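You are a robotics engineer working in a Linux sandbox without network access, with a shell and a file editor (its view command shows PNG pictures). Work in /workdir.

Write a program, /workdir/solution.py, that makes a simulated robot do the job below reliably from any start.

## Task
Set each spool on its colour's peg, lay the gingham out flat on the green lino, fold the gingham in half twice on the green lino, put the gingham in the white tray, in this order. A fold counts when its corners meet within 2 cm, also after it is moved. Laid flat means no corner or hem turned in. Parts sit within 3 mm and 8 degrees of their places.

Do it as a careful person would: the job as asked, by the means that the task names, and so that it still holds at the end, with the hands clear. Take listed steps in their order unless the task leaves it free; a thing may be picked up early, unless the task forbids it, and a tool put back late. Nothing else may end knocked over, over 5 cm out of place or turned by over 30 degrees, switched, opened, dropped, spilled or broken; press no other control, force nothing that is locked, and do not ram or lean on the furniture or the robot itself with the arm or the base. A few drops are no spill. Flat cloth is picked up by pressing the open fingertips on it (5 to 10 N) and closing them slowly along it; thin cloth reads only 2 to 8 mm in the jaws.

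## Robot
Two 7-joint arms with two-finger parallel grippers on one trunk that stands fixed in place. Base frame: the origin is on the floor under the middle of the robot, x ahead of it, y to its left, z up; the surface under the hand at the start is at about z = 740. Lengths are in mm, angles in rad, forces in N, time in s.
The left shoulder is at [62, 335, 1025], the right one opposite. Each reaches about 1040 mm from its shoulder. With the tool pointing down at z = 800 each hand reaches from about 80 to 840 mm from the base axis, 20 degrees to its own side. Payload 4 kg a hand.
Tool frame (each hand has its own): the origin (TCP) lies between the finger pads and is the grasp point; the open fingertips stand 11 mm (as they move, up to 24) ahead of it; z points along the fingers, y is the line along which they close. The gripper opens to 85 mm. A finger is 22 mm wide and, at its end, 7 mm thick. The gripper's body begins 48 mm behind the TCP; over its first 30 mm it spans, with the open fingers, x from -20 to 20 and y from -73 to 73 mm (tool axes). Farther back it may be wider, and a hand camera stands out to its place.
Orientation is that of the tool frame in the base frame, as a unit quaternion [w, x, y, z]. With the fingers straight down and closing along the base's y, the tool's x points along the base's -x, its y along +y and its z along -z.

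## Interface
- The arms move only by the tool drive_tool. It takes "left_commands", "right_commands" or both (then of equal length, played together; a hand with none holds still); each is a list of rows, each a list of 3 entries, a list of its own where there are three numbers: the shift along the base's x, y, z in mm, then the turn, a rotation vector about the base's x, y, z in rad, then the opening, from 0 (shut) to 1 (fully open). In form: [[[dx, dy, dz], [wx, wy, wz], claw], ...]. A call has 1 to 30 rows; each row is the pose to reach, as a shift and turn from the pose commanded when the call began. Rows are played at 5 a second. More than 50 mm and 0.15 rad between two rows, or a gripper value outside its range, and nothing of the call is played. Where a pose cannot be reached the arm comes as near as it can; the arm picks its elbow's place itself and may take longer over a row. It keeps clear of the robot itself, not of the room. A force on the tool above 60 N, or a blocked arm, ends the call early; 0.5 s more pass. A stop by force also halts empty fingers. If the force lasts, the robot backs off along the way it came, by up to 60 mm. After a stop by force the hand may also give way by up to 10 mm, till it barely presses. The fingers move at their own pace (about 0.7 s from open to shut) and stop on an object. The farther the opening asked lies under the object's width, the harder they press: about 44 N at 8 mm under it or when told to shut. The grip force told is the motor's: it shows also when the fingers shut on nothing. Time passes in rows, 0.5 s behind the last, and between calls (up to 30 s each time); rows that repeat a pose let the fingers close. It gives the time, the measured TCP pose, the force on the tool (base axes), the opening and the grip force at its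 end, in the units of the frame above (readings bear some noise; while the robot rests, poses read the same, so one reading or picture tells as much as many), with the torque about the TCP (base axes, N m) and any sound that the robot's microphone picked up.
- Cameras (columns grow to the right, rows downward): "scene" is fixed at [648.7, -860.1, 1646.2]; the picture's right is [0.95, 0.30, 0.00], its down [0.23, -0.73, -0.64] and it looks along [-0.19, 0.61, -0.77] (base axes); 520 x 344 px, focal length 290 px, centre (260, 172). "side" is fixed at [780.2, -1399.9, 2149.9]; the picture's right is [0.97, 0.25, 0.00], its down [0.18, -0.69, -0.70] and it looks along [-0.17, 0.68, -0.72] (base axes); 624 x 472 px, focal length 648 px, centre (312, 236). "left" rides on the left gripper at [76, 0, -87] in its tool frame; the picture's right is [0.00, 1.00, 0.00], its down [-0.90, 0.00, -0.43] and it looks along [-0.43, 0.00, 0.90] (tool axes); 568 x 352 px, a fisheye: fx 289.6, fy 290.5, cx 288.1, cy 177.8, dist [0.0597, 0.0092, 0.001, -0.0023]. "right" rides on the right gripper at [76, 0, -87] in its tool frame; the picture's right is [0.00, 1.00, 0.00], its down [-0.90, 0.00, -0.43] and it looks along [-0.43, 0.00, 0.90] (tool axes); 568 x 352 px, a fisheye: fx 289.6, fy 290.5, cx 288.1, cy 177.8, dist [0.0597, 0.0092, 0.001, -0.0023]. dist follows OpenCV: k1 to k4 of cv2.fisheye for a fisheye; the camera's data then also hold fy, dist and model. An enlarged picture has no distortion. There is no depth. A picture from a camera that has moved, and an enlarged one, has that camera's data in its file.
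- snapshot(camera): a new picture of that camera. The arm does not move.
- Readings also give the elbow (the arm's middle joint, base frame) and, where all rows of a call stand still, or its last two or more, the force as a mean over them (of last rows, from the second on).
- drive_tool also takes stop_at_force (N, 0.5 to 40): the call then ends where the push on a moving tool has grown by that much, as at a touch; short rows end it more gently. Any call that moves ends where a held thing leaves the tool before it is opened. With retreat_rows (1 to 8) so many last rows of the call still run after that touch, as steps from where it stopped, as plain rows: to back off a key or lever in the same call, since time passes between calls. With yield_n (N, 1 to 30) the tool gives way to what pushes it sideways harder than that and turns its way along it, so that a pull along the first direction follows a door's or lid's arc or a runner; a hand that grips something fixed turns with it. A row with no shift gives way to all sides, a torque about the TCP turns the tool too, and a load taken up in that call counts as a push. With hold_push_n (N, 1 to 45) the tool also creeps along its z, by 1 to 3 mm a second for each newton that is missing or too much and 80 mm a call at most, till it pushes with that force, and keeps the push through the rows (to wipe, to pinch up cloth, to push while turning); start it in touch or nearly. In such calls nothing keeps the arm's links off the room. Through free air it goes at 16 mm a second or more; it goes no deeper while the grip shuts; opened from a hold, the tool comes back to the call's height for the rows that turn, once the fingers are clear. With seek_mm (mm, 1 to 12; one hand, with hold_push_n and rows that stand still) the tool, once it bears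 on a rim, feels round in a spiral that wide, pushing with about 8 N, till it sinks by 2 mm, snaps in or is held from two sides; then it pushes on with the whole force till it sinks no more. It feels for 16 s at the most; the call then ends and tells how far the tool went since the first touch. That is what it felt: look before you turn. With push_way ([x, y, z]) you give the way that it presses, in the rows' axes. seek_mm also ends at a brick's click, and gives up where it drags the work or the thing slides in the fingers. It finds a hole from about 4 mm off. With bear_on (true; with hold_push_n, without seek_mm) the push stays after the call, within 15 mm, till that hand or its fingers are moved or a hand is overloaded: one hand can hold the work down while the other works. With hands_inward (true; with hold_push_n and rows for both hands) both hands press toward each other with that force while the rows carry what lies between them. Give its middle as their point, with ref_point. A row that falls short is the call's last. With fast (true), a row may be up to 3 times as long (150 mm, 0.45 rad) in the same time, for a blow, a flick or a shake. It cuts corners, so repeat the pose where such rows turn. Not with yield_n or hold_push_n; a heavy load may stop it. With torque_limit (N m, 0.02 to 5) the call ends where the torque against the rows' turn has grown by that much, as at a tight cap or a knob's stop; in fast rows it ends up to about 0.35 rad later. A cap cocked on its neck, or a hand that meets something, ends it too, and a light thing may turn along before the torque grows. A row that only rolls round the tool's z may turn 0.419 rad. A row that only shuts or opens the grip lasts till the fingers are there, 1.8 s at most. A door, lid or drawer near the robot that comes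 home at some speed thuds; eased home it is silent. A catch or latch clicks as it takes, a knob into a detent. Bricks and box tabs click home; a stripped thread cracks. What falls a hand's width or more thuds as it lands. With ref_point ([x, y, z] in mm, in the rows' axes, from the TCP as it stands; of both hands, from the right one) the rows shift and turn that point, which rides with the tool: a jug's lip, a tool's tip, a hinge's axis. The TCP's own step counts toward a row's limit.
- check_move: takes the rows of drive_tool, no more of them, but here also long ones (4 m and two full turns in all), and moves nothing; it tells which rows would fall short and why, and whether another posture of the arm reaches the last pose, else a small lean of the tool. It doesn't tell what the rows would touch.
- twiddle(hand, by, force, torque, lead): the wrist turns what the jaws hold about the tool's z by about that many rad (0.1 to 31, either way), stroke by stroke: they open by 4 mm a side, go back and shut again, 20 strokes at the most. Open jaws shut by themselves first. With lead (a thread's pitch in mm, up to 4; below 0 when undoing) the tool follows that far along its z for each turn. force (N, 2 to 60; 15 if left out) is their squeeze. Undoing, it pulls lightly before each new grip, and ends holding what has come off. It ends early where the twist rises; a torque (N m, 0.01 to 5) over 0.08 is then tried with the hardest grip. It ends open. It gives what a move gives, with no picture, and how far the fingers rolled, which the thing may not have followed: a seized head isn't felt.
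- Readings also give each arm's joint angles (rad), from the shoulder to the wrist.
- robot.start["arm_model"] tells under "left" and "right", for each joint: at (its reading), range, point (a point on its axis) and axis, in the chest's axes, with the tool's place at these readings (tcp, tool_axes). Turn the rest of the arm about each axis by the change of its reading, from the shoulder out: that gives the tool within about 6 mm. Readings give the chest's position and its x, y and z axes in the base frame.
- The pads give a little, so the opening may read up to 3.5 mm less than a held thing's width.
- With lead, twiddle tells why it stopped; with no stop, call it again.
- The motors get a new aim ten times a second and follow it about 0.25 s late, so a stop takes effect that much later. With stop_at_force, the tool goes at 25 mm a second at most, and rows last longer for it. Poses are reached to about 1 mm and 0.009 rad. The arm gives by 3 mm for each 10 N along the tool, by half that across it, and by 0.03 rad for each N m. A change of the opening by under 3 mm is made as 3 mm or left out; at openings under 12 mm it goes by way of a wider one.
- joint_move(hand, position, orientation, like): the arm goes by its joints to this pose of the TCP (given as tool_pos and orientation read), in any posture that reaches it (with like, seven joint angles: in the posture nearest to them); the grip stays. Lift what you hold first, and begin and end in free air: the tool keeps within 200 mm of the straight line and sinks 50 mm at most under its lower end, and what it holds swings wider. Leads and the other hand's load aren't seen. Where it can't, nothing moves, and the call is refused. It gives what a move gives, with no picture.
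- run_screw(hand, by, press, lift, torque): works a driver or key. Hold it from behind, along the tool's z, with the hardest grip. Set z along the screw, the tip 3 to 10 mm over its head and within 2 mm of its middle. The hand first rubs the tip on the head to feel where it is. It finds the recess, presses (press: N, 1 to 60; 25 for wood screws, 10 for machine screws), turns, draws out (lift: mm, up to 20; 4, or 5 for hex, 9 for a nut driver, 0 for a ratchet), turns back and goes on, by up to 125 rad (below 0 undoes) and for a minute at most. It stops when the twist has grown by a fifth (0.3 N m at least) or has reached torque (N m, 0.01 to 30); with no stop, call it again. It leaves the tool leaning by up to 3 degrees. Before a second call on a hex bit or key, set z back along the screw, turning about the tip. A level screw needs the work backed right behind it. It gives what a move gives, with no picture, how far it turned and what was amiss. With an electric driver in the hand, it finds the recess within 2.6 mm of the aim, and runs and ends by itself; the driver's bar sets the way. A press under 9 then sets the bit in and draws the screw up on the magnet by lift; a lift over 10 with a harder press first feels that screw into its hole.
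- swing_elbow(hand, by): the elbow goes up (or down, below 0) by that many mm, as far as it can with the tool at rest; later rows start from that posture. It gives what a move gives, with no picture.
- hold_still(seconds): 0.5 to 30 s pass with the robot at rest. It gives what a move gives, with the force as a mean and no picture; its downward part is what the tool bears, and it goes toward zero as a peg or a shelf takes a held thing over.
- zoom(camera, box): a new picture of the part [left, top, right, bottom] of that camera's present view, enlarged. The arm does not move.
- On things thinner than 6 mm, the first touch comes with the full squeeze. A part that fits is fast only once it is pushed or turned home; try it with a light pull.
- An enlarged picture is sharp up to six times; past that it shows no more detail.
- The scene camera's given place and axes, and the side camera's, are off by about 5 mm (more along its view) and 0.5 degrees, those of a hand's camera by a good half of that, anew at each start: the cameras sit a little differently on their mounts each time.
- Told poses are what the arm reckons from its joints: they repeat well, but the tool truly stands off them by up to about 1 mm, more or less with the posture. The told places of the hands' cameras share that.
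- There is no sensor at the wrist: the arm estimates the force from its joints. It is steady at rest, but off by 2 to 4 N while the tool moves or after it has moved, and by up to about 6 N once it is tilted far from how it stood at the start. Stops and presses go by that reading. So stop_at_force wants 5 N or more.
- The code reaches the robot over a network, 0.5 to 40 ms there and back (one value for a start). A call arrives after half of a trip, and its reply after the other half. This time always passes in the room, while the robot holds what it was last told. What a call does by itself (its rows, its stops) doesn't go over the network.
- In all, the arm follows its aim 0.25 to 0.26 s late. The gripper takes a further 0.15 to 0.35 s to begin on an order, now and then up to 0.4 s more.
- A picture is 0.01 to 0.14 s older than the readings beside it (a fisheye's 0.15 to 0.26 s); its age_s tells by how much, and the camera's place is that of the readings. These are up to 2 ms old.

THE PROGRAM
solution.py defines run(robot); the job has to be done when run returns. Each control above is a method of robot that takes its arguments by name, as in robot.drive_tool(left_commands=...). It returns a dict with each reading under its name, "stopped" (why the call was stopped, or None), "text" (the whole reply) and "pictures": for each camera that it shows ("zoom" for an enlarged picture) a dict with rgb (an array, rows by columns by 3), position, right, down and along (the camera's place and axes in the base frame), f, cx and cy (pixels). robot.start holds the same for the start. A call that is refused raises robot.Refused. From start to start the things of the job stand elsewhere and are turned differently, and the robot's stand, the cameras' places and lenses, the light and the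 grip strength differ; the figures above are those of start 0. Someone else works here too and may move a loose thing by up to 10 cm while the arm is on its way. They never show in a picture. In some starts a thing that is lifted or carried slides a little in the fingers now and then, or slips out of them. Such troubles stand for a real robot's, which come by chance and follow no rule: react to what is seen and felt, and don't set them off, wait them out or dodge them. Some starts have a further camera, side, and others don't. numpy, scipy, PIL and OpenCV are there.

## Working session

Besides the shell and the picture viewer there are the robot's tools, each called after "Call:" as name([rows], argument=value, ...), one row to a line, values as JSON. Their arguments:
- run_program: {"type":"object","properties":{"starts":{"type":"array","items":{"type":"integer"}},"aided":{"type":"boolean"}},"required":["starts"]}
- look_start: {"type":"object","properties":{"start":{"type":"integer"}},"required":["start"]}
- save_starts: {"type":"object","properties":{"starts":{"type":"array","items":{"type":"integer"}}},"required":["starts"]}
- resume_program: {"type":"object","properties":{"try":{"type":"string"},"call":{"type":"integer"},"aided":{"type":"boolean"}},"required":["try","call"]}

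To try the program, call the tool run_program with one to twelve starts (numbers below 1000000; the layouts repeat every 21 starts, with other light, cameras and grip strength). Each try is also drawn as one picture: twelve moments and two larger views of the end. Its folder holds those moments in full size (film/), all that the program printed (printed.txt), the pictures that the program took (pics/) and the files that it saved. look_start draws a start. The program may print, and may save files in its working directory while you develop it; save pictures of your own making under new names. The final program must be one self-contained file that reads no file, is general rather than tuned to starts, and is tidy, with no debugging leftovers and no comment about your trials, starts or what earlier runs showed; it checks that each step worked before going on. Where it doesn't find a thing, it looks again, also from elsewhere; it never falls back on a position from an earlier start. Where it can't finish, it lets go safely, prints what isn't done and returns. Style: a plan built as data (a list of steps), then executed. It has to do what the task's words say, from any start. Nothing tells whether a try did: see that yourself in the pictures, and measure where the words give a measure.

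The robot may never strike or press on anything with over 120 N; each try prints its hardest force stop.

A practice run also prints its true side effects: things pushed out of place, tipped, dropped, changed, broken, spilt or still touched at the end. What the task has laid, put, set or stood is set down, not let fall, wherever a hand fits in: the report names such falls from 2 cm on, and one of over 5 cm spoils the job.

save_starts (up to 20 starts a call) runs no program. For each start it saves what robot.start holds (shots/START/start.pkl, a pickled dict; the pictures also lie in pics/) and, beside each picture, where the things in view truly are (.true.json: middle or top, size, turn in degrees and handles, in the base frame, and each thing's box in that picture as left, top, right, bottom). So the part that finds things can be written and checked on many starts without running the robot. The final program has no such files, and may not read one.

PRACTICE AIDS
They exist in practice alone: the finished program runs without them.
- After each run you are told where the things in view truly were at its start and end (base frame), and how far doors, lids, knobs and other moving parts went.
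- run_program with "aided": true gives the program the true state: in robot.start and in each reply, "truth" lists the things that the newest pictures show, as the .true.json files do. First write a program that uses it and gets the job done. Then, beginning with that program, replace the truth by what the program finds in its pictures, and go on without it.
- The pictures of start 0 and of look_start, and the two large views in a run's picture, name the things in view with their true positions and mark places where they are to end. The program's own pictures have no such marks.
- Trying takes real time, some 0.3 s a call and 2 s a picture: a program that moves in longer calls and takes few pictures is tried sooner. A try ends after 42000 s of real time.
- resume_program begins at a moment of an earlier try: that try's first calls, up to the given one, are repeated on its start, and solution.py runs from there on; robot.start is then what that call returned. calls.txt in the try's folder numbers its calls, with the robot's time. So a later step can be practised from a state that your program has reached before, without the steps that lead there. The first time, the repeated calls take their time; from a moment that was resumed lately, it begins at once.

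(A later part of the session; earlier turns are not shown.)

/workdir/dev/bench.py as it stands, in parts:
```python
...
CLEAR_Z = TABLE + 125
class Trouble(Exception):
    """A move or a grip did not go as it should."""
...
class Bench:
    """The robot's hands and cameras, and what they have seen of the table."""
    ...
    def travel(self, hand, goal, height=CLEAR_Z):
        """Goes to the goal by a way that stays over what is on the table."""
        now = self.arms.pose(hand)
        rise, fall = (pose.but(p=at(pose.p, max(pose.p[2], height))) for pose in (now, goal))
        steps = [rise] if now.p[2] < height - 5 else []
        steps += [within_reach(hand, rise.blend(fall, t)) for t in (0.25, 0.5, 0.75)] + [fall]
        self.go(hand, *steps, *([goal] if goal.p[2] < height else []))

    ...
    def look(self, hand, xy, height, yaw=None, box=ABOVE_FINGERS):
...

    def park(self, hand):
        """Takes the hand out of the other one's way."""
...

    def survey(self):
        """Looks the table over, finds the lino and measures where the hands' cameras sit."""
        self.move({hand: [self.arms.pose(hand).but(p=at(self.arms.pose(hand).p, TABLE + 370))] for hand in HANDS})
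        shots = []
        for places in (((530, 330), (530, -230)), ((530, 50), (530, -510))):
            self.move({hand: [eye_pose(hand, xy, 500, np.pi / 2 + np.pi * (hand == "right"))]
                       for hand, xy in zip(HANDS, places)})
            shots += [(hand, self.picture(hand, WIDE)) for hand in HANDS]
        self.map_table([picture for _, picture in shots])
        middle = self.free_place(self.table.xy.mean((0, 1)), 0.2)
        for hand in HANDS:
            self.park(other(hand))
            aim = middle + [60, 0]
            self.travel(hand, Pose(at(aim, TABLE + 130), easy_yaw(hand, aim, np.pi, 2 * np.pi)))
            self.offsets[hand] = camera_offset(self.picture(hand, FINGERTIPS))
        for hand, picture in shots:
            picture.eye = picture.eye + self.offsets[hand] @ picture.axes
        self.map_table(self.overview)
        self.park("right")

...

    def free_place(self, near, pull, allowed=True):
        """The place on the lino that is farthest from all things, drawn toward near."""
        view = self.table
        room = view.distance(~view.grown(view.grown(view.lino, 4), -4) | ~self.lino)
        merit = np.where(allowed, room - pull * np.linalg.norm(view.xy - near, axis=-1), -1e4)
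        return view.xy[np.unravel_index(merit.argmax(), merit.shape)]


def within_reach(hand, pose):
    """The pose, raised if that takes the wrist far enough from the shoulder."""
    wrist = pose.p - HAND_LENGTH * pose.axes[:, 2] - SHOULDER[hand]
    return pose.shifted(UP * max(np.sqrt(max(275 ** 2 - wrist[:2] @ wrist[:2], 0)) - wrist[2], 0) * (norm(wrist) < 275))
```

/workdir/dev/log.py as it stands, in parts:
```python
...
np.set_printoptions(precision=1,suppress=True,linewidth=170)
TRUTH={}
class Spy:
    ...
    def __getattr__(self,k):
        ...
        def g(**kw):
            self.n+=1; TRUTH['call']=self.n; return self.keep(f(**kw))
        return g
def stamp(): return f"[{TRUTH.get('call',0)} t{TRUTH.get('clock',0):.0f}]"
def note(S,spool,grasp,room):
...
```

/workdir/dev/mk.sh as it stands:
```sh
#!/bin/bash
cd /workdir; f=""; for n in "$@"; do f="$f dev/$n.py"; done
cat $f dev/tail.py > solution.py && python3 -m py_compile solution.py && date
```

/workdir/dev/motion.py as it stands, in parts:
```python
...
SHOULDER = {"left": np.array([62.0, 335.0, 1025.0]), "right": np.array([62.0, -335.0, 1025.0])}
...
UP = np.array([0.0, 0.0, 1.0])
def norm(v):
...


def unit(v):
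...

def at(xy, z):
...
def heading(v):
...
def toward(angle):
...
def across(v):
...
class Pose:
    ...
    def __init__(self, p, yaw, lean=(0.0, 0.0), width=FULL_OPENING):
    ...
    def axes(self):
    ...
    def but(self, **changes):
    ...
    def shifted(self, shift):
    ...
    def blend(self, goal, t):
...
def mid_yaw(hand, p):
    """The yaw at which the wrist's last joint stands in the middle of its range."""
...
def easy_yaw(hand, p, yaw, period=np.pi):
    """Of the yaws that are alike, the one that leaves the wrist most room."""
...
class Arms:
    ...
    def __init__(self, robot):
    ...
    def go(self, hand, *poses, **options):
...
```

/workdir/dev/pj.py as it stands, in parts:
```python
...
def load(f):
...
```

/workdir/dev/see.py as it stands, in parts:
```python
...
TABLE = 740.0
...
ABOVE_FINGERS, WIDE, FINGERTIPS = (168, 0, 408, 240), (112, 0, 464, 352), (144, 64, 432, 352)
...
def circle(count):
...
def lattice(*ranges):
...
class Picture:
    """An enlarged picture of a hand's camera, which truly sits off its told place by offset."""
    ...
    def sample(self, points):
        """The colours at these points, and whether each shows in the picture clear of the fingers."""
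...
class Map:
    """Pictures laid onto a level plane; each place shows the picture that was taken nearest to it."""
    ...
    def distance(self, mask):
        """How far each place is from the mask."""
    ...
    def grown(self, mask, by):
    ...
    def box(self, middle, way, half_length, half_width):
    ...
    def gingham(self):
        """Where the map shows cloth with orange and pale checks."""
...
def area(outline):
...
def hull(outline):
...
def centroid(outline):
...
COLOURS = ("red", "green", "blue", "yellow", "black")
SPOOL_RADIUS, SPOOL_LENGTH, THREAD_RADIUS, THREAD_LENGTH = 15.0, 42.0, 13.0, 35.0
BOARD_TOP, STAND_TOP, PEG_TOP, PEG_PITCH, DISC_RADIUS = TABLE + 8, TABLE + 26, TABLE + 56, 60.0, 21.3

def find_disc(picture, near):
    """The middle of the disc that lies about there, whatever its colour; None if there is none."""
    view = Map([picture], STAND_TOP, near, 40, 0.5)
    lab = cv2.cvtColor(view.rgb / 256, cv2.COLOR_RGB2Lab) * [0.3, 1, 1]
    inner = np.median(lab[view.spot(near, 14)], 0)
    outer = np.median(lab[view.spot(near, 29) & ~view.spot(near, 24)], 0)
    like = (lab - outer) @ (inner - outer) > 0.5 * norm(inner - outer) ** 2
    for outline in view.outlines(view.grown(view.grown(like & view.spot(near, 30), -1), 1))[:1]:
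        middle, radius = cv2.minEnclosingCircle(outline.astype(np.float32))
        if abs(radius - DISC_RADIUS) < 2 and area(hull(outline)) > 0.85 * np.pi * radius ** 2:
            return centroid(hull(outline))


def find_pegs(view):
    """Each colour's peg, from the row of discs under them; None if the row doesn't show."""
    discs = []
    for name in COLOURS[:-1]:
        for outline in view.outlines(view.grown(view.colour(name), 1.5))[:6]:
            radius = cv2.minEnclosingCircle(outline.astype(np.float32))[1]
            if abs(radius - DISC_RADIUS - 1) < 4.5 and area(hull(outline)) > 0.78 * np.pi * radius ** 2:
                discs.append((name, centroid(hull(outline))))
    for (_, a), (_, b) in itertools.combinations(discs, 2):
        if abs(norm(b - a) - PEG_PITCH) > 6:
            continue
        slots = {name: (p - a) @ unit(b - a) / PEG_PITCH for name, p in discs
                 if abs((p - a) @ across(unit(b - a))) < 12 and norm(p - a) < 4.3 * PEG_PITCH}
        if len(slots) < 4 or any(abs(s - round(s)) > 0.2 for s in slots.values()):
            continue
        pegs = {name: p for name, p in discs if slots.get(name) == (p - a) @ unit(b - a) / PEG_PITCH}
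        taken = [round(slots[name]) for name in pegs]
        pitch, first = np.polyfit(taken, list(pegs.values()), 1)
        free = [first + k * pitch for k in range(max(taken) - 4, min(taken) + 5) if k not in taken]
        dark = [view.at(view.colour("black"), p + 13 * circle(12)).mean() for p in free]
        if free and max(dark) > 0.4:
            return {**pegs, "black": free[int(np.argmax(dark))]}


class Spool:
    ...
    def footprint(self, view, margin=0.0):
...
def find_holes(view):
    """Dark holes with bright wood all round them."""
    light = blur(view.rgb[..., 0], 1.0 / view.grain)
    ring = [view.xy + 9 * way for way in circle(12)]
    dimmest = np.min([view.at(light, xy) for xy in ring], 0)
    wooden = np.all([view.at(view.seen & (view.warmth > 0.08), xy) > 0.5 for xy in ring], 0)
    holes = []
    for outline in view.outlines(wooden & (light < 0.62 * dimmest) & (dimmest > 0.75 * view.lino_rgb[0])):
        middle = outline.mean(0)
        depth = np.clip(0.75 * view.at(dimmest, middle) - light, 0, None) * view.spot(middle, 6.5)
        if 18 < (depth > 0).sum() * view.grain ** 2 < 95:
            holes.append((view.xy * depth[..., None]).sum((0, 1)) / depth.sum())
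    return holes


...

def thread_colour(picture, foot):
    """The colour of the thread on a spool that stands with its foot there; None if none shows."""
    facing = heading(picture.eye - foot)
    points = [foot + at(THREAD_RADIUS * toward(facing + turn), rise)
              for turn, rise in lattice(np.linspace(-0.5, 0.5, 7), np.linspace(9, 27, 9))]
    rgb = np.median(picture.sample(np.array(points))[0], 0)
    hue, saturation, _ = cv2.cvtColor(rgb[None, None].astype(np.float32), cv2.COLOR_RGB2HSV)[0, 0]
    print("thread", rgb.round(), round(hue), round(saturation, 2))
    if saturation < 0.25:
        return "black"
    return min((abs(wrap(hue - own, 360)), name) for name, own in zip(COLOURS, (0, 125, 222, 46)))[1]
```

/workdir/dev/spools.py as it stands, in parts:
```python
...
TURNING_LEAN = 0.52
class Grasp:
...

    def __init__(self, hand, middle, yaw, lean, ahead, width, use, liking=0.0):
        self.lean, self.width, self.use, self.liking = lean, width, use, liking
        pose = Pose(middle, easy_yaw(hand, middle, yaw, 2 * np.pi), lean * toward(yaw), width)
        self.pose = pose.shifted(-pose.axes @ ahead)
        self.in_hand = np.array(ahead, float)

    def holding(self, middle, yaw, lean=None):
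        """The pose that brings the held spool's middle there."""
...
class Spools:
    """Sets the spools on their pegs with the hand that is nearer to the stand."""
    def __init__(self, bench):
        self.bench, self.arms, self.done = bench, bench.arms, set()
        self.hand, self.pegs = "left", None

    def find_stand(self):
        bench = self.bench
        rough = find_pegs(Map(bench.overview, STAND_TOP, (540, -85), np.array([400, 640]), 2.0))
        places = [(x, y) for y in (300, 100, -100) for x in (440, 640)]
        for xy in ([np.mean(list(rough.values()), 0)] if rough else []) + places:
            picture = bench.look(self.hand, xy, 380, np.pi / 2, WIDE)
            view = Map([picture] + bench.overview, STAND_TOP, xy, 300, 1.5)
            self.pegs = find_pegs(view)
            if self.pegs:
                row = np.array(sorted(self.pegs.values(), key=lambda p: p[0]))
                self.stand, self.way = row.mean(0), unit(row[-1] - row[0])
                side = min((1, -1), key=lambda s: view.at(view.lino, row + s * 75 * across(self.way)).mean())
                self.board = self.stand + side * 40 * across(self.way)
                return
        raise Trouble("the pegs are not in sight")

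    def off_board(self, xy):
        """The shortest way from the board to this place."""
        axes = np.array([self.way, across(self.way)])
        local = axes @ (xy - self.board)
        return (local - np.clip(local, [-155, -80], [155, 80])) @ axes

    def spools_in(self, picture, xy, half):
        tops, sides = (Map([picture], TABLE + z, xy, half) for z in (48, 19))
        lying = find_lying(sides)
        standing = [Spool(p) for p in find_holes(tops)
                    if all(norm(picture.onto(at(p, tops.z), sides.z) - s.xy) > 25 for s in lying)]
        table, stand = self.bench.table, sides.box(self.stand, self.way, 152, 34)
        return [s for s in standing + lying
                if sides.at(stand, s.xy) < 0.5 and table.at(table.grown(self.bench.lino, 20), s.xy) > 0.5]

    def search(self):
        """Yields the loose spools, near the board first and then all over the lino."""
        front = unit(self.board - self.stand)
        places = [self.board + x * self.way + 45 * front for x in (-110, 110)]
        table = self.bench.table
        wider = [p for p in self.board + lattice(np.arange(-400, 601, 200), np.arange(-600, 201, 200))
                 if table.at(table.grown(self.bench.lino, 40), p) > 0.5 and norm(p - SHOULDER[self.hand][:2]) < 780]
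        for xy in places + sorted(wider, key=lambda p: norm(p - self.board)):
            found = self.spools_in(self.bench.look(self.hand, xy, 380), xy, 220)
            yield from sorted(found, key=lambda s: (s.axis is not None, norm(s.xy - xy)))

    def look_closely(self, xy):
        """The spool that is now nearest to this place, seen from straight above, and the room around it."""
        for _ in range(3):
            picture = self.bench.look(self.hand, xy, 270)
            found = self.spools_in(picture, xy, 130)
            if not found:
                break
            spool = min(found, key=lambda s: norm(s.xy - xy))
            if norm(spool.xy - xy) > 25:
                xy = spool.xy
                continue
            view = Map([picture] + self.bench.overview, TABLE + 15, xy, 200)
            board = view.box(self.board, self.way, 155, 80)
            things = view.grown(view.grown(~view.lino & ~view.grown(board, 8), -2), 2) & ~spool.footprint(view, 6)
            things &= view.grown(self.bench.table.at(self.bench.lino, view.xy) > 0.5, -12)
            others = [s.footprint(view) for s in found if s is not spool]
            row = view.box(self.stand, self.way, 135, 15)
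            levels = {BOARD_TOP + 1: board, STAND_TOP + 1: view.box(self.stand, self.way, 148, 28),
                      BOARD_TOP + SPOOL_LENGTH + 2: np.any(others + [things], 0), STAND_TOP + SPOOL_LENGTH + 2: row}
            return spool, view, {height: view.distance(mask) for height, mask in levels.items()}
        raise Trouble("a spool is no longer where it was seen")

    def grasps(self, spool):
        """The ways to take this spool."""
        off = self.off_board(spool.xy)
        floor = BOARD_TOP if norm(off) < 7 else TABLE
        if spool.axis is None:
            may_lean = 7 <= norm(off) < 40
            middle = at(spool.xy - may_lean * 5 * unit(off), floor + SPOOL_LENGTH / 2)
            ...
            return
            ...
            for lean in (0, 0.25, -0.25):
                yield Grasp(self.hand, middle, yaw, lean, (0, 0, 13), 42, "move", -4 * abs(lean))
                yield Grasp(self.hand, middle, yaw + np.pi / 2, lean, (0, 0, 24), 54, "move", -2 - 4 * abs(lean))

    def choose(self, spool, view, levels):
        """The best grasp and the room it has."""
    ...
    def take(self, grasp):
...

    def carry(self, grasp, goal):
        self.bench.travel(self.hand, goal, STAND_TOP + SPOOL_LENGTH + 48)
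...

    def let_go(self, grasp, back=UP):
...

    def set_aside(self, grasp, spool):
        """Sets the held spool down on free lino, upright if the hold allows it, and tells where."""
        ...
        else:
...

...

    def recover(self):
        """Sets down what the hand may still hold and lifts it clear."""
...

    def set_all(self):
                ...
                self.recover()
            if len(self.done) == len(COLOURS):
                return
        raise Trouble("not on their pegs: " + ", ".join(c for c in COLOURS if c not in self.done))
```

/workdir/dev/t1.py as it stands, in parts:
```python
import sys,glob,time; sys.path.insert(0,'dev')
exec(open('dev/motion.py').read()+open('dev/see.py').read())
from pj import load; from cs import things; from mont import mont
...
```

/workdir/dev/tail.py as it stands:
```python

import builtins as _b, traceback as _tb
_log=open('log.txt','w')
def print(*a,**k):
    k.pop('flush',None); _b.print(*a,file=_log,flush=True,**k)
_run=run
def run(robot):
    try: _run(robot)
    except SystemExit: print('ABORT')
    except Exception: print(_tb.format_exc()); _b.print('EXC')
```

```bash
cd /workdir; python3 - <<'EOF'
import re
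s=open('dev/see.py').read()
a=s.index('def find_disc'); b=s.index('def find_pegs')
s=s[:a]+'''def find_disc(picture, near):
    """The middle of the disc that lies about there, whatever its colour; None if there is none."""
    view = Map([picture], STAND_TOP, near, 45, 0.5)
    lab = cv2.cvtColor(view.rgb / 256, cv2.COLOR_RGB2Lab) * np.float32([0.4, 1, 1])
    best = np.array(near, float)
    for span, step, gap in ((12, 1.0, 1.8), (1.2, 0.2, 0.8)):
        middles = best + lattice(*[np.arange(-span, span + 0.1, step)] * 2)
        inner, outer = (view.at(lab, middles[:, None] + (DISC_RADIUS + r) * circle(48)) for r in (-gap, gap))
        edge = np.linalg.norm(inner - outer, axis=-1)
        index = np.minimum(edge, 12 if step == 1 else 40).mean(1).argmax()
        best = middles[index]
    return best if np.median(edge[index]) > 4 else None


'''+s[b:]
s=s.replace('''            radius = cv2.minEnclosingCircle(outline.astype(np.float32))[1]
            if abs(radius - DISC_RADIUS - 1) < 4.5 and area(hull(outline)) > 0.78 * np.pi * radius ** 2:
                discs.append((name, centroid(hull(outline))))''','''            middle, radius = cv2.minEnclosingCircle(outline.astype(np.float32))
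            if abs(radius - DISC_RADIUS - 1) < 4.5 and area(hull(outline)) > 0.72 * np.pi * radius ** 2:
                discs.append((name, np.array(middle)))''')
s=s.replace('''        dark = [view.at(view.colour("black"), p + 13 * circle(12)).mean() for p in free]
        if free and max(dark) > 0.4:''','''        dark = [view.at(view.colour("black"), p + 18 * circle(24)).mean() for p in free]
        if free and max(dark) > 0.3:''')
s=s.replace('''        if 18 < (depth > 0).sum() * view.grain ** 2 < 95:
''','''        spread = np.linalg.eigvalsh(np.cov(view.xy[depth > 0].T)) if (depth > 0).sum() > 8 else [0, 1]
        if 18 < (depth > 0).sum() * view.grain ** 2 < 95 and spread[0] > 0.4 * spread[1]:
''')
a=s.index('def thread_colour')
s=s[:a]+'''def thread_colour(picture, foot):
    """The colour of the thread on a spool that stands with its foot there."""
    facing = heading(picture.eye - foot)
    points = [foot + at(THREAD_RADIUS * toward(facing + turn), rise)
              for turn, rise in lattice(np.linspace(-0.5, 0.5, 7), np.linspace(9, 27, 9))]
    red, green, blue = np.log(np.median(picture.sample(np.array(points))[0], 0) + 1)
    print("thread", round(red - green, 2), round(blue - green, 2))
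    return min(THREAD_TINTS, key=lambda name: norm(np.array([red - green, blue - green]) - THREAD_TINTS[name]))
'''
s=s.replace('''SPOOL_RADIUS, SPOOL_LENGTH,''','''THREAD_TINTS = {"red": (0.85, -0.2), "green": (-0.42, -0.5), "blue": (-0.28, 0.42), "yellow": (0.27, -0.95),
                "black": (0.03, -0.12)}
SPOOL_RADIUS, SPOOL_LENGTH,''',1)
open('dev/see.py','w').write(s)

s=open('dev/bench.py').read()
a=s.index('    def free_place'); b=s.index('def within_reach')
s=s[:a]+'''    def on_lino(self, xy, margin=0.0):
        return self.table.at(self.table.grown(self.lino, margin), xy) > 0.5

    def free_place(self, view, near, pull, allowed=True, ignored=False):
        """The place on the lino that is farthest from all things, drawn toward near."""
        bare = view.grown(view.grown(view.lino | ignored, 3), -3) & self.on_lino(view.xy)
        merit = np.where(allowed, view.distance(~bare) - pull * np.linalg.norm(view.xy - near, axis=-1), -1e4)
        return view.xy[np.unravel_index(merit.argmax(), merit.shape)]


'''+s[b:]
s=s.replace("middle = self.free_place(self.table.xy.mean((0, 1)), 0.2)","middle = self.free_place(self.table, self.table.xy.mean((0, 1)), 0.2)")
s=s.replace('''        self.go(hand, *steps, *([goal] if goal.p[2] < height else []))''','''        if goal.p[2] < height:
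            steps += [fall.blend(goal, t) for t in (0.4, 0.7, 0.88, 1)]
        self.go(hand, *steps)''')
open('dev/bench.py','w').write(s)

s=open('dev/spools.py').read()
s=s.replace('''        self.hand, self.pegs = "left", None

    def find_stand(self):
        bench = self.bench
''','''        self.hand, self.pegs, self.board = "left", None, None

    def find_stand(self):
        """Finds the pegs and notes which of them bear a spool."""
        bench = self.bench
''')
a=s.index('            self.pegs = find_pegs(view)'); b=s.index('    def off_board')
s=s[:a]+'''            pegs = find_pegs(Map([picture], STAND_TOP, xy, 300, 1.5))
            if pegs:
                row = np.array(sorted(pegs.values(), key=lambda p: p[0]))
                self.pegs, self.stand, self.way = pegs, row.mean(0), unit(row[-1] - row[0])
                holes = find_holes(Map([picture], STAND_TOP + SPOOL_LENGTH, self.stand, 160))
                self.done = {name for name, peg in pegs.items() if any(norm(hole - peg) < 7 for hole in holes)}
                if self.board is None:
                    side = min((1, -1), key=lambda s: view.at(view.lino, row + s * 75 * across(self.way)).mean())
                    self.board = self.stand + side * 40 * across(self.way)
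                return
        raise Trouble("the pegs are not in sight")

'''+s[b:]
s=s.replace('''        table, stand = self.bench.table, sides.box(self.stand, self.way, 152, 34)
        return [s for s in standing + lying
                if sides.at(stand, s.xy) < 0.5 and table.at(table.grown(self.bench.lino, 20), s.xy) > 0.5]''','''        barred = sides.box(self.stand, self.way, 152, 38) | sides.grown(sides.gingham(), -18)
        return [s for s in standing + lying if sides.at(barred, s.xy) < 0.5 and self.bench.on_lino(s.xy, 20)]''')
s=s.replace('''        table = self.bench.table
        wider = [p for p in self.board + lattice(np.arange(-400, 601, 200), np.arange(-600, 201, 200))
                 if table.at(table.grown(self.bench.lino, 40), p) > 0.5 and norm(p - SHOULDER[self.hand][:2]) < 780]''','''        wider = [p for p in self.board + lattice(np.arange(-300, 601, 200), np.arange(-650, 201, 200))
                 if self.bench.on_lino(p, 40) and norm(p - SHOULDER[self.hand][:2]) < 780]''')
s=s.replace('''            things = view.grown(view.grown(~view.lino & ~view.grown(board, 8), -2), 2) & ~spool.footprint(view, 6)
            things &= view.grown(self.bench.table.at(self.bench.lino, view.xy) > 0.5, -12)
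''','''            cloth = view.gingham()
            things = view.grown(view.grown(~view.lino & ~view.grown(board, 8) & ~view.grown(cloth, 5), -2), 2)
            things = (things | view.grown(cloth, -20)) & ~spool.footprint(view, 8) & self.bench.on_lino(view.xy, -12)
''')
a=s.index('    def set_aside'); b=s.index('    def recover')
s=s[:a]+'''    def find_room(self, spool):
        """A place on the lino that is free just now and where the hand can lie low."""
        bench = self.bench

        def best(view):
            reach = np.linalg.norm(view.xy - SHOULDER[self.hand][:2], axis=-1)
            return bench.free_place(view, spool.xy, 0.5, (reach > 540) & (reach < 610), spool.footprint(view, 20))

        place = best(bench.table)
        return best(Map([bench.look(self.hand, place, 380, box=WIDE)] + bench.overview, TABLE, place, 220, 2.0))

    def set_down(self, grasp, place):
        """Sets the held spool down, upright if the hold allows it."""
        bench, hand = self.bench, self.hand
        floor = BOARD_TOP if norm(self.off_board(place)) < 7 else TABLE
        middle = at(place, floor + (SPOOL_RADIUS if grasp.use == "lay" else SPOOL_LENGTH / 2))
        yaw = mid_yaw(hand, place)
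        if grasp.use == "stand":
            pose = grasp.holding(middle, yaw, TURNING_LEAN - np.pi / 2)
            self.carry(grasp.holding(middle + 90 * UP, yaw, 0))
            bench.go(hand, pose.shifted(70 * UP), pose.shifted(40 * UP), pose.shifted(16 * UP))
        else:
            pose = grasp.holding(middle, grasp.pose.yaw if grasp.use == "peg" else yaw + grasp.axis_turn)
            self.carry(pose.shifted(18 * UP))
        self.arms.go(hand, pose.shifted(-10 * UP), stop_at_force=6)
        self.let_go(grasp, unit(UP - pose.axes[:, 2]))

    def set_on_peg(self, grasp):
        """Names the held spool's colour and sets it on that peg; False if it is still in the hand."""
        bench, hand = self.bench, self.hand
        now = self.arms.pose(hand)
        bench.go(hand, within_reach(hand, now.but(p=at(now.p, CLEAR_Z))))
        picture, now = bench.picture(hand, FINGERTIPS), self.arms.pose(hand)
        colour = thread_colour(picture, now.p + now.axes @ grasp.in_hand - UP * SPOOL_LENGTH / 2)
        if colour in self.done:
            return False
        yaw = easy_yaw(hand, self.pegs[colour], heading(self.way))
        self.carry(within_reach(hand, grasp.holding(at(self.pegs[colour], PEG_TOP + 52), yaw)))
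        peg = find_disc(bench.picture(hand, FINGERTIPS), self.pegs[colour])
        print("peg", colour, peg, self.pegs[colour])
        if peg is None:
            return False
        seated = grasp.holding(at(peg, STAND_TOP + SPOOL_LENGTH / 2), yaw)
        bench.go(hand, seated.shifted(UP * (PEG_TOP - STAND_TOP + 12)), step=20)
        self.arms.go(hand, seated.shifted(-8 * UP), stop_at_force=7)
        if self.arms.pose(hand).p[2] > seated.p[2] + 16:
            self.arms.go(hand, *[self.arms.pose(hand)] * 3, hold_push_n=8, seek_mm=5, push_way=[0, 0, -1])
            print("sought")
        print("seated", self.arms.pose(hand).p - seated.p)
        if self.arms.pose(hand).p[2] > seated.p[2] + 16:
            return False
        self.let_go(grasp)
        self.done.add(colour)
        return True

    def handle(self, xy, fussy):
        """Works on the spool at this place till it is on its peg; False if it has too little room as yet."""
        place = None
        for _ in range(5):
            spool, view, levels = self.look_closely(xy)
            grasp, room = self.choose(spool, view, levels)
            note(self, spool, grasp, room)
            if room < 2 and fussy:
                return False
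            if grasp.use != "peg" and place is None:
                place, xy = self.find_room(spool), spool.xy
                continue
            self.take(grasp)
            if grasp.use != "peg":
                self.set_down(grasp, place)
                xy = place
            elif self.set_on_peg(grasp):
                return True
            else:
                self.set_down(grasp, spool.xy)
                self.find_stand()
                break
        raise Trouble("a spool would not go on its peg")

'''+s[b:]
s=s.replace('''    def carry(self, grasp, goal):''','''    def carry(self, goal):''')
s=s.replace('''    def __init__(self, hand, middle, yaw, lean, ahead, width, use, liking=0.0):
        self.lean, self.width, self.use, self.liking = lean, width, use, liking
''','''    def __init__(self, hand, middle, yaw, lean, ahead, width, use, liking=0.0, axis_turn=0.0):
        self.lean, self.width, self.use, self.liking, self.axis_turn = lean, width, use, liking, axis_turn
''')
s=s.replace('''42, "move", -4 * abs(lean))''','''42, "lay", -4 * abs(lean), np.pi / 2)''').replace('''54, "move", -2 - 4''','''54, "lay", -2 - 4''')
s=s.replace('''            if len(self.done) == len(COLOURS):
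                return
''','''            if len(self.done) == len(COLOURS):
                self.find_stand()
            if len(self.done) == len(COLOURS):
                return
''')
open('dev/spools.py','w').write(s)
s=open('dev/log.py').read()
s=s.replace("            self.n+=1;","            if TRUTH.get('clock',0)>LIMIT[0]: raise SystemExit\n            self.n+=1;").replace("TRUTH={}","TRUTH={}; LIMIT=[1e9]")
open('dev/log.py','w').write(s)
EOF
cat > dev/e12.py <<'EOF'
def run(robot):
    LIMIT[0]=400
    t=time.time(); B=Bench(Spy(robot)); B.survey(); print(stamp(),B.offsets)
    cv2.imwrite('table.png',B.table.rgb[::-1,:,::-1].astype(np.uint8))
    S=Spools(B); S.set_all(); print(stamp(),'DONE',time.time()-t,TRUTH['thread stand']['centre'])
    B.park('left')
EOF
cat > dev/t2.py <<'EOF'
import sys,glob; sys.path.insert(0,'dev')
exec(open('dev/motion.py').read()+open('dev/see.py').read())
from pj import load
np.set_printoptions(precision=1,suppress=True,linewidth=150)
for f,n in (('059',(442.5,294.6)),('112',(322,294)),('085',(502,294))):
    print(f,find_disc(Picture(load(f'runs/017_start0/pics/{f}_zoom.png'),[2.2,.1,.5]),np.array(n)),find_disc(Picture(load(f'runs/017_start0/pics/{f}_zoom.png'),[2.2,.1,.5]),np.array(n)+[25,5]))
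EOF
python3 dev/t2.py; dev/mk.sh motion see bench spools log e12
```

```text
059 [443.7 295.8] None
112 None None
085 [502.2 299.4] None
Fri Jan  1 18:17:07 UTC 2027
```

```bash
cd /workdir && cat dev/mk.sh && wc -l dev/*.py && cat dev/motion.py
```

```text
#!/bin/bash
cd /workdir; f=""; for n in "$@"; do f="$f dev/$n.py"; done
cat $f dev/tail.py > solution.py && python3 -m py_compile solution.py && date
   78 dev/base.py
  125 dev/bench.py
   25 dev/cal.py
   50 dev/cal2.py
   41 dev/cal3.py
   38 dev/cs.py
   63 dev/dbg.py
   26 dev/e1.py
   20 dev/e10.py
   17 dev/e11.py
    6 dev/e12.py
   21 dev/e2.py
   24 dev/e3.py
   25 dev/e4.py
   24 dev/e5.py
   25 dev/e6.py
   26 dev/e7.py
   13 dev/e8.py
   16 dev/e9.py
   29 dev/log.py
   19 dev/mont.py
  179 dev/motion.py
    6 dev/pj.py
  277 dev/see.py
  255 dev/spools.py
   18 dev/t1.py
    6 dev/t2.py
   10 dev/tail.py
 1462 total
import itertools

import cv2
import numpy as np
from scipy.spatial.transform import Rotation

HANDS = ("left", "right")
SHOULDER = {"left": np.array([62.0, 335.0, 1025.0]), "right": np.array([62.0, -335.0, 1025.0])}
UPPER_ARM, FOREARM, HAND_LENGTH = 421.0, 314.0, 310.0
FULL_OPENING = 85.0
DOWN = np.diag([-1.0, 1.0, -1.0])
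CAMERA_AT = np.array([76.0, 0.0, -87.0])
UP = np.array([0.0, 0.0, 1.0])


def norm(v):
    return float(np.linalg.norm(v))


def unit(v):
    v = np.asarray(v, float)
    return v / max(norm(v), 1e-9)


def at(xy, z):
    return np.array([xy[0], xy[1], z], float)


def heading(v):
    return float(np.arctan2(v[1], v[0]))


def toward(angle):
    return np.array([np.cos(angle), np.sin(angle)])


def across(v):
    return np.array([-v[1], v[0]], float)


def wrap(angle, period=2 * np.pi):
    return (angle + period / 2) % period - period / 2


def rotation(vector):
    return Rotation.from_rotvec(vector).as_matrix()


def other(hand):
    return HANDS[hand == "left"]


def tip_ahead(width):
    """How far the fingertips stand ahead of the TCP at this opening."""
    return float(np.sqrt(57.15 ** 2 - (width / 2 - 4.9) ** 2) - 32.8)


class Pose:
    """A hand's place, its yaw (not wrapped), the way and angle its tips lean, and its opening."""

    def __init__(self, p, yaw, lean=(0.0, 0.0), width=FULL_OPENING):
        self.p, self.yaw = np.array(p, float), float(yaw)
        self.lean, self.width = np.array(lean, float), float(width)

    @property
    def axes(self):
        return rotation([self.lean[1], -self.lean[0], 0]) @ rotation([0, 0, self.yaw]) @ DOWN

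    def but(self, **changes):
        return Pose(**{**vars(self), **changes})

    def shifted(self, shift):
        return self.but(p=self.p + shift)

    def blend(self, goal, t):
        return Pose(**{k: v + t * (vars(goal)[k] - v) for k, v in vars(self).items()})


def split_axes(axes):
    """The yaw and lean of a tool frame."""
    z = axes[:, 2]
    lean = unit(z[:2]) * np.arccos(np.clip(-z[2], -1, 1))
    upright = rotation([lean[1], -lean[0], 0]).T @ axes
    return heading(-upright[:, 0]), lean


def mid_yaw(hand, p):
    """The yaw at which the wrist's last joint stands in the middle of its range."""
    return heading(np.asarray(p)[:2] - SHOULDER[hand][:2]) + np.pi


def easy_yaw(hand, p, yaw, period=np.pi):
    """Of the yaws that are alike, the one that leaves the wrist most room."""
    middle = mid_yaw(hand, p)
    return middle + wrap(yaw - middle, period)


def in_reach(hand, pose, margin=30.0):
    z = pose.axes[:, 2]
    arm = pose.p - HAND_LENGTH * z - SHOULDER[hand]
    d = norm(arm)
    if not 265 < d < UPPER_ARM + FOREARM - margin:
        return False
    along = (d * d + UPPER_ARM ** 2 - FOREARM ** 2) / (2 * d)
    elbow = along * arm / d + np.sqrt(UPPER_ARM ** 2 - along ** 2) * unit(UP - arm * arm[2] / d ** 2)
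    return unit(arm - elbow) @ z > np.cos(1.9)


def reachable(hand, pose):
    """The pose, with the tips leaning away from the shoulder as far as the arm needs."""
    outward = unit(pose.p[:2] - SHOULDER[hand][:2])
    for angle in np.arange(0, 1.3, 0.03):
        trial = pose.but(lean=pose.lean + angle * outward)
        if in_reach(hand, trial):
            return trial
    return pose


class Arms:
    """Moves the hands through absolute poses."""

    def __init__(self, robot):
        self.robot, self.last = robot, robot.start
        self.asked = {h: 0.0 if self.last[h + "_finger_force"] > 5 else self.opening(h) for h in HANDS}

    def opening(self, hand):
        return min(float(self.last[hand + "_gripper_width"]), FULL_OPENING)

    def force(self, hand):
        return np.array(self.last[hand + "_force"], float)

    def pose(self, hand):
        w, x, y, z = self.last[hand + "_orientation"]
        yaw, lean = split_axes(Rotation.from_quat([x, y, z, w]).as_matrix())
        p = self.last[hand + "_tool_pos"]
        roll = self.last[hand + "_joint angles"][6] * (1 if hand == "left" else -1)
        guess = mid_yaw(hand, p) - roll
        return Pose(p, guess + wrap(yaw - guess), lean, self.asked[hand])

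    def move(self, paths, step=45.0, turn=0.14, **options):
        """Takes each hand through its list of poses; the lists are equally long and played together."""
        now = {h: self.pose(h) for h in paths}
        rows = {h: [] for h in paths}
        for goals in zip(*paths.values()):
            legs = [(now[h], goal) for h, goal in zip(paths, goals)]
            count = max(self.rows_needed(a, b, step, turn) for a, b in legs)
            for h, (a, b) in zip(paths, legs):
                rows[h] += [a.blend(b, (i + 1) / count) for i in range(count)]
                now[h] = b
        for first in range(0, len(next(iter(rows.values()))), 30):
            part = {h: rows[h][first:first + 30] for h in paths}
            self.last = self.robot.drive_tool(**{h + "_commands": self.encode(h, part[h]) for h in paths}, **options)
            self.asked.update({h: part[h][-1].width for h in paths})
            if self.last["stopped"]:
                return False
            if "hold_push_n" not in options and any(norm(self.pose(h).p - part[h][-1].p) > 8 for h in paths):
                return False
        return True

    @staticmethod
    def rows_needed(a, b, step, turn):
        tilt, roll = norm(b.lean - a.lean), abs(b.yaw - a.yaw)
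        upright = max(norm(a.lean), norm(b.lean)) < 0.5
        angle = np.hypot(tilt, roll) * 1.05 if upright else tilt + roll
        return int(max(1, np.ceil(norm(b.p - a.p) / step), np.ceil(angle / turn)))

    def encode(self, hand, poses):
        base = self.pose(hand)
        return [[(q.p - base.p).tolist(), Rotation.from_matrix(q.axes @ base.axes.T).as_rotvec().tolist(),
                 float(np.clip(q.width / FULL_OPENING, 0, 1))] for q in poses]

    def go(self, hand, *poses, **options):
        return self.move({hand: poses}, **options)

    def grip(self, widths):
        self.move({h: [self.pose(h).but(width=w)] for h, w in widths.items()})

    def rest(self, seconds=0.5):
        self.last = self.robot.hold_still(seconds=seconds)
```

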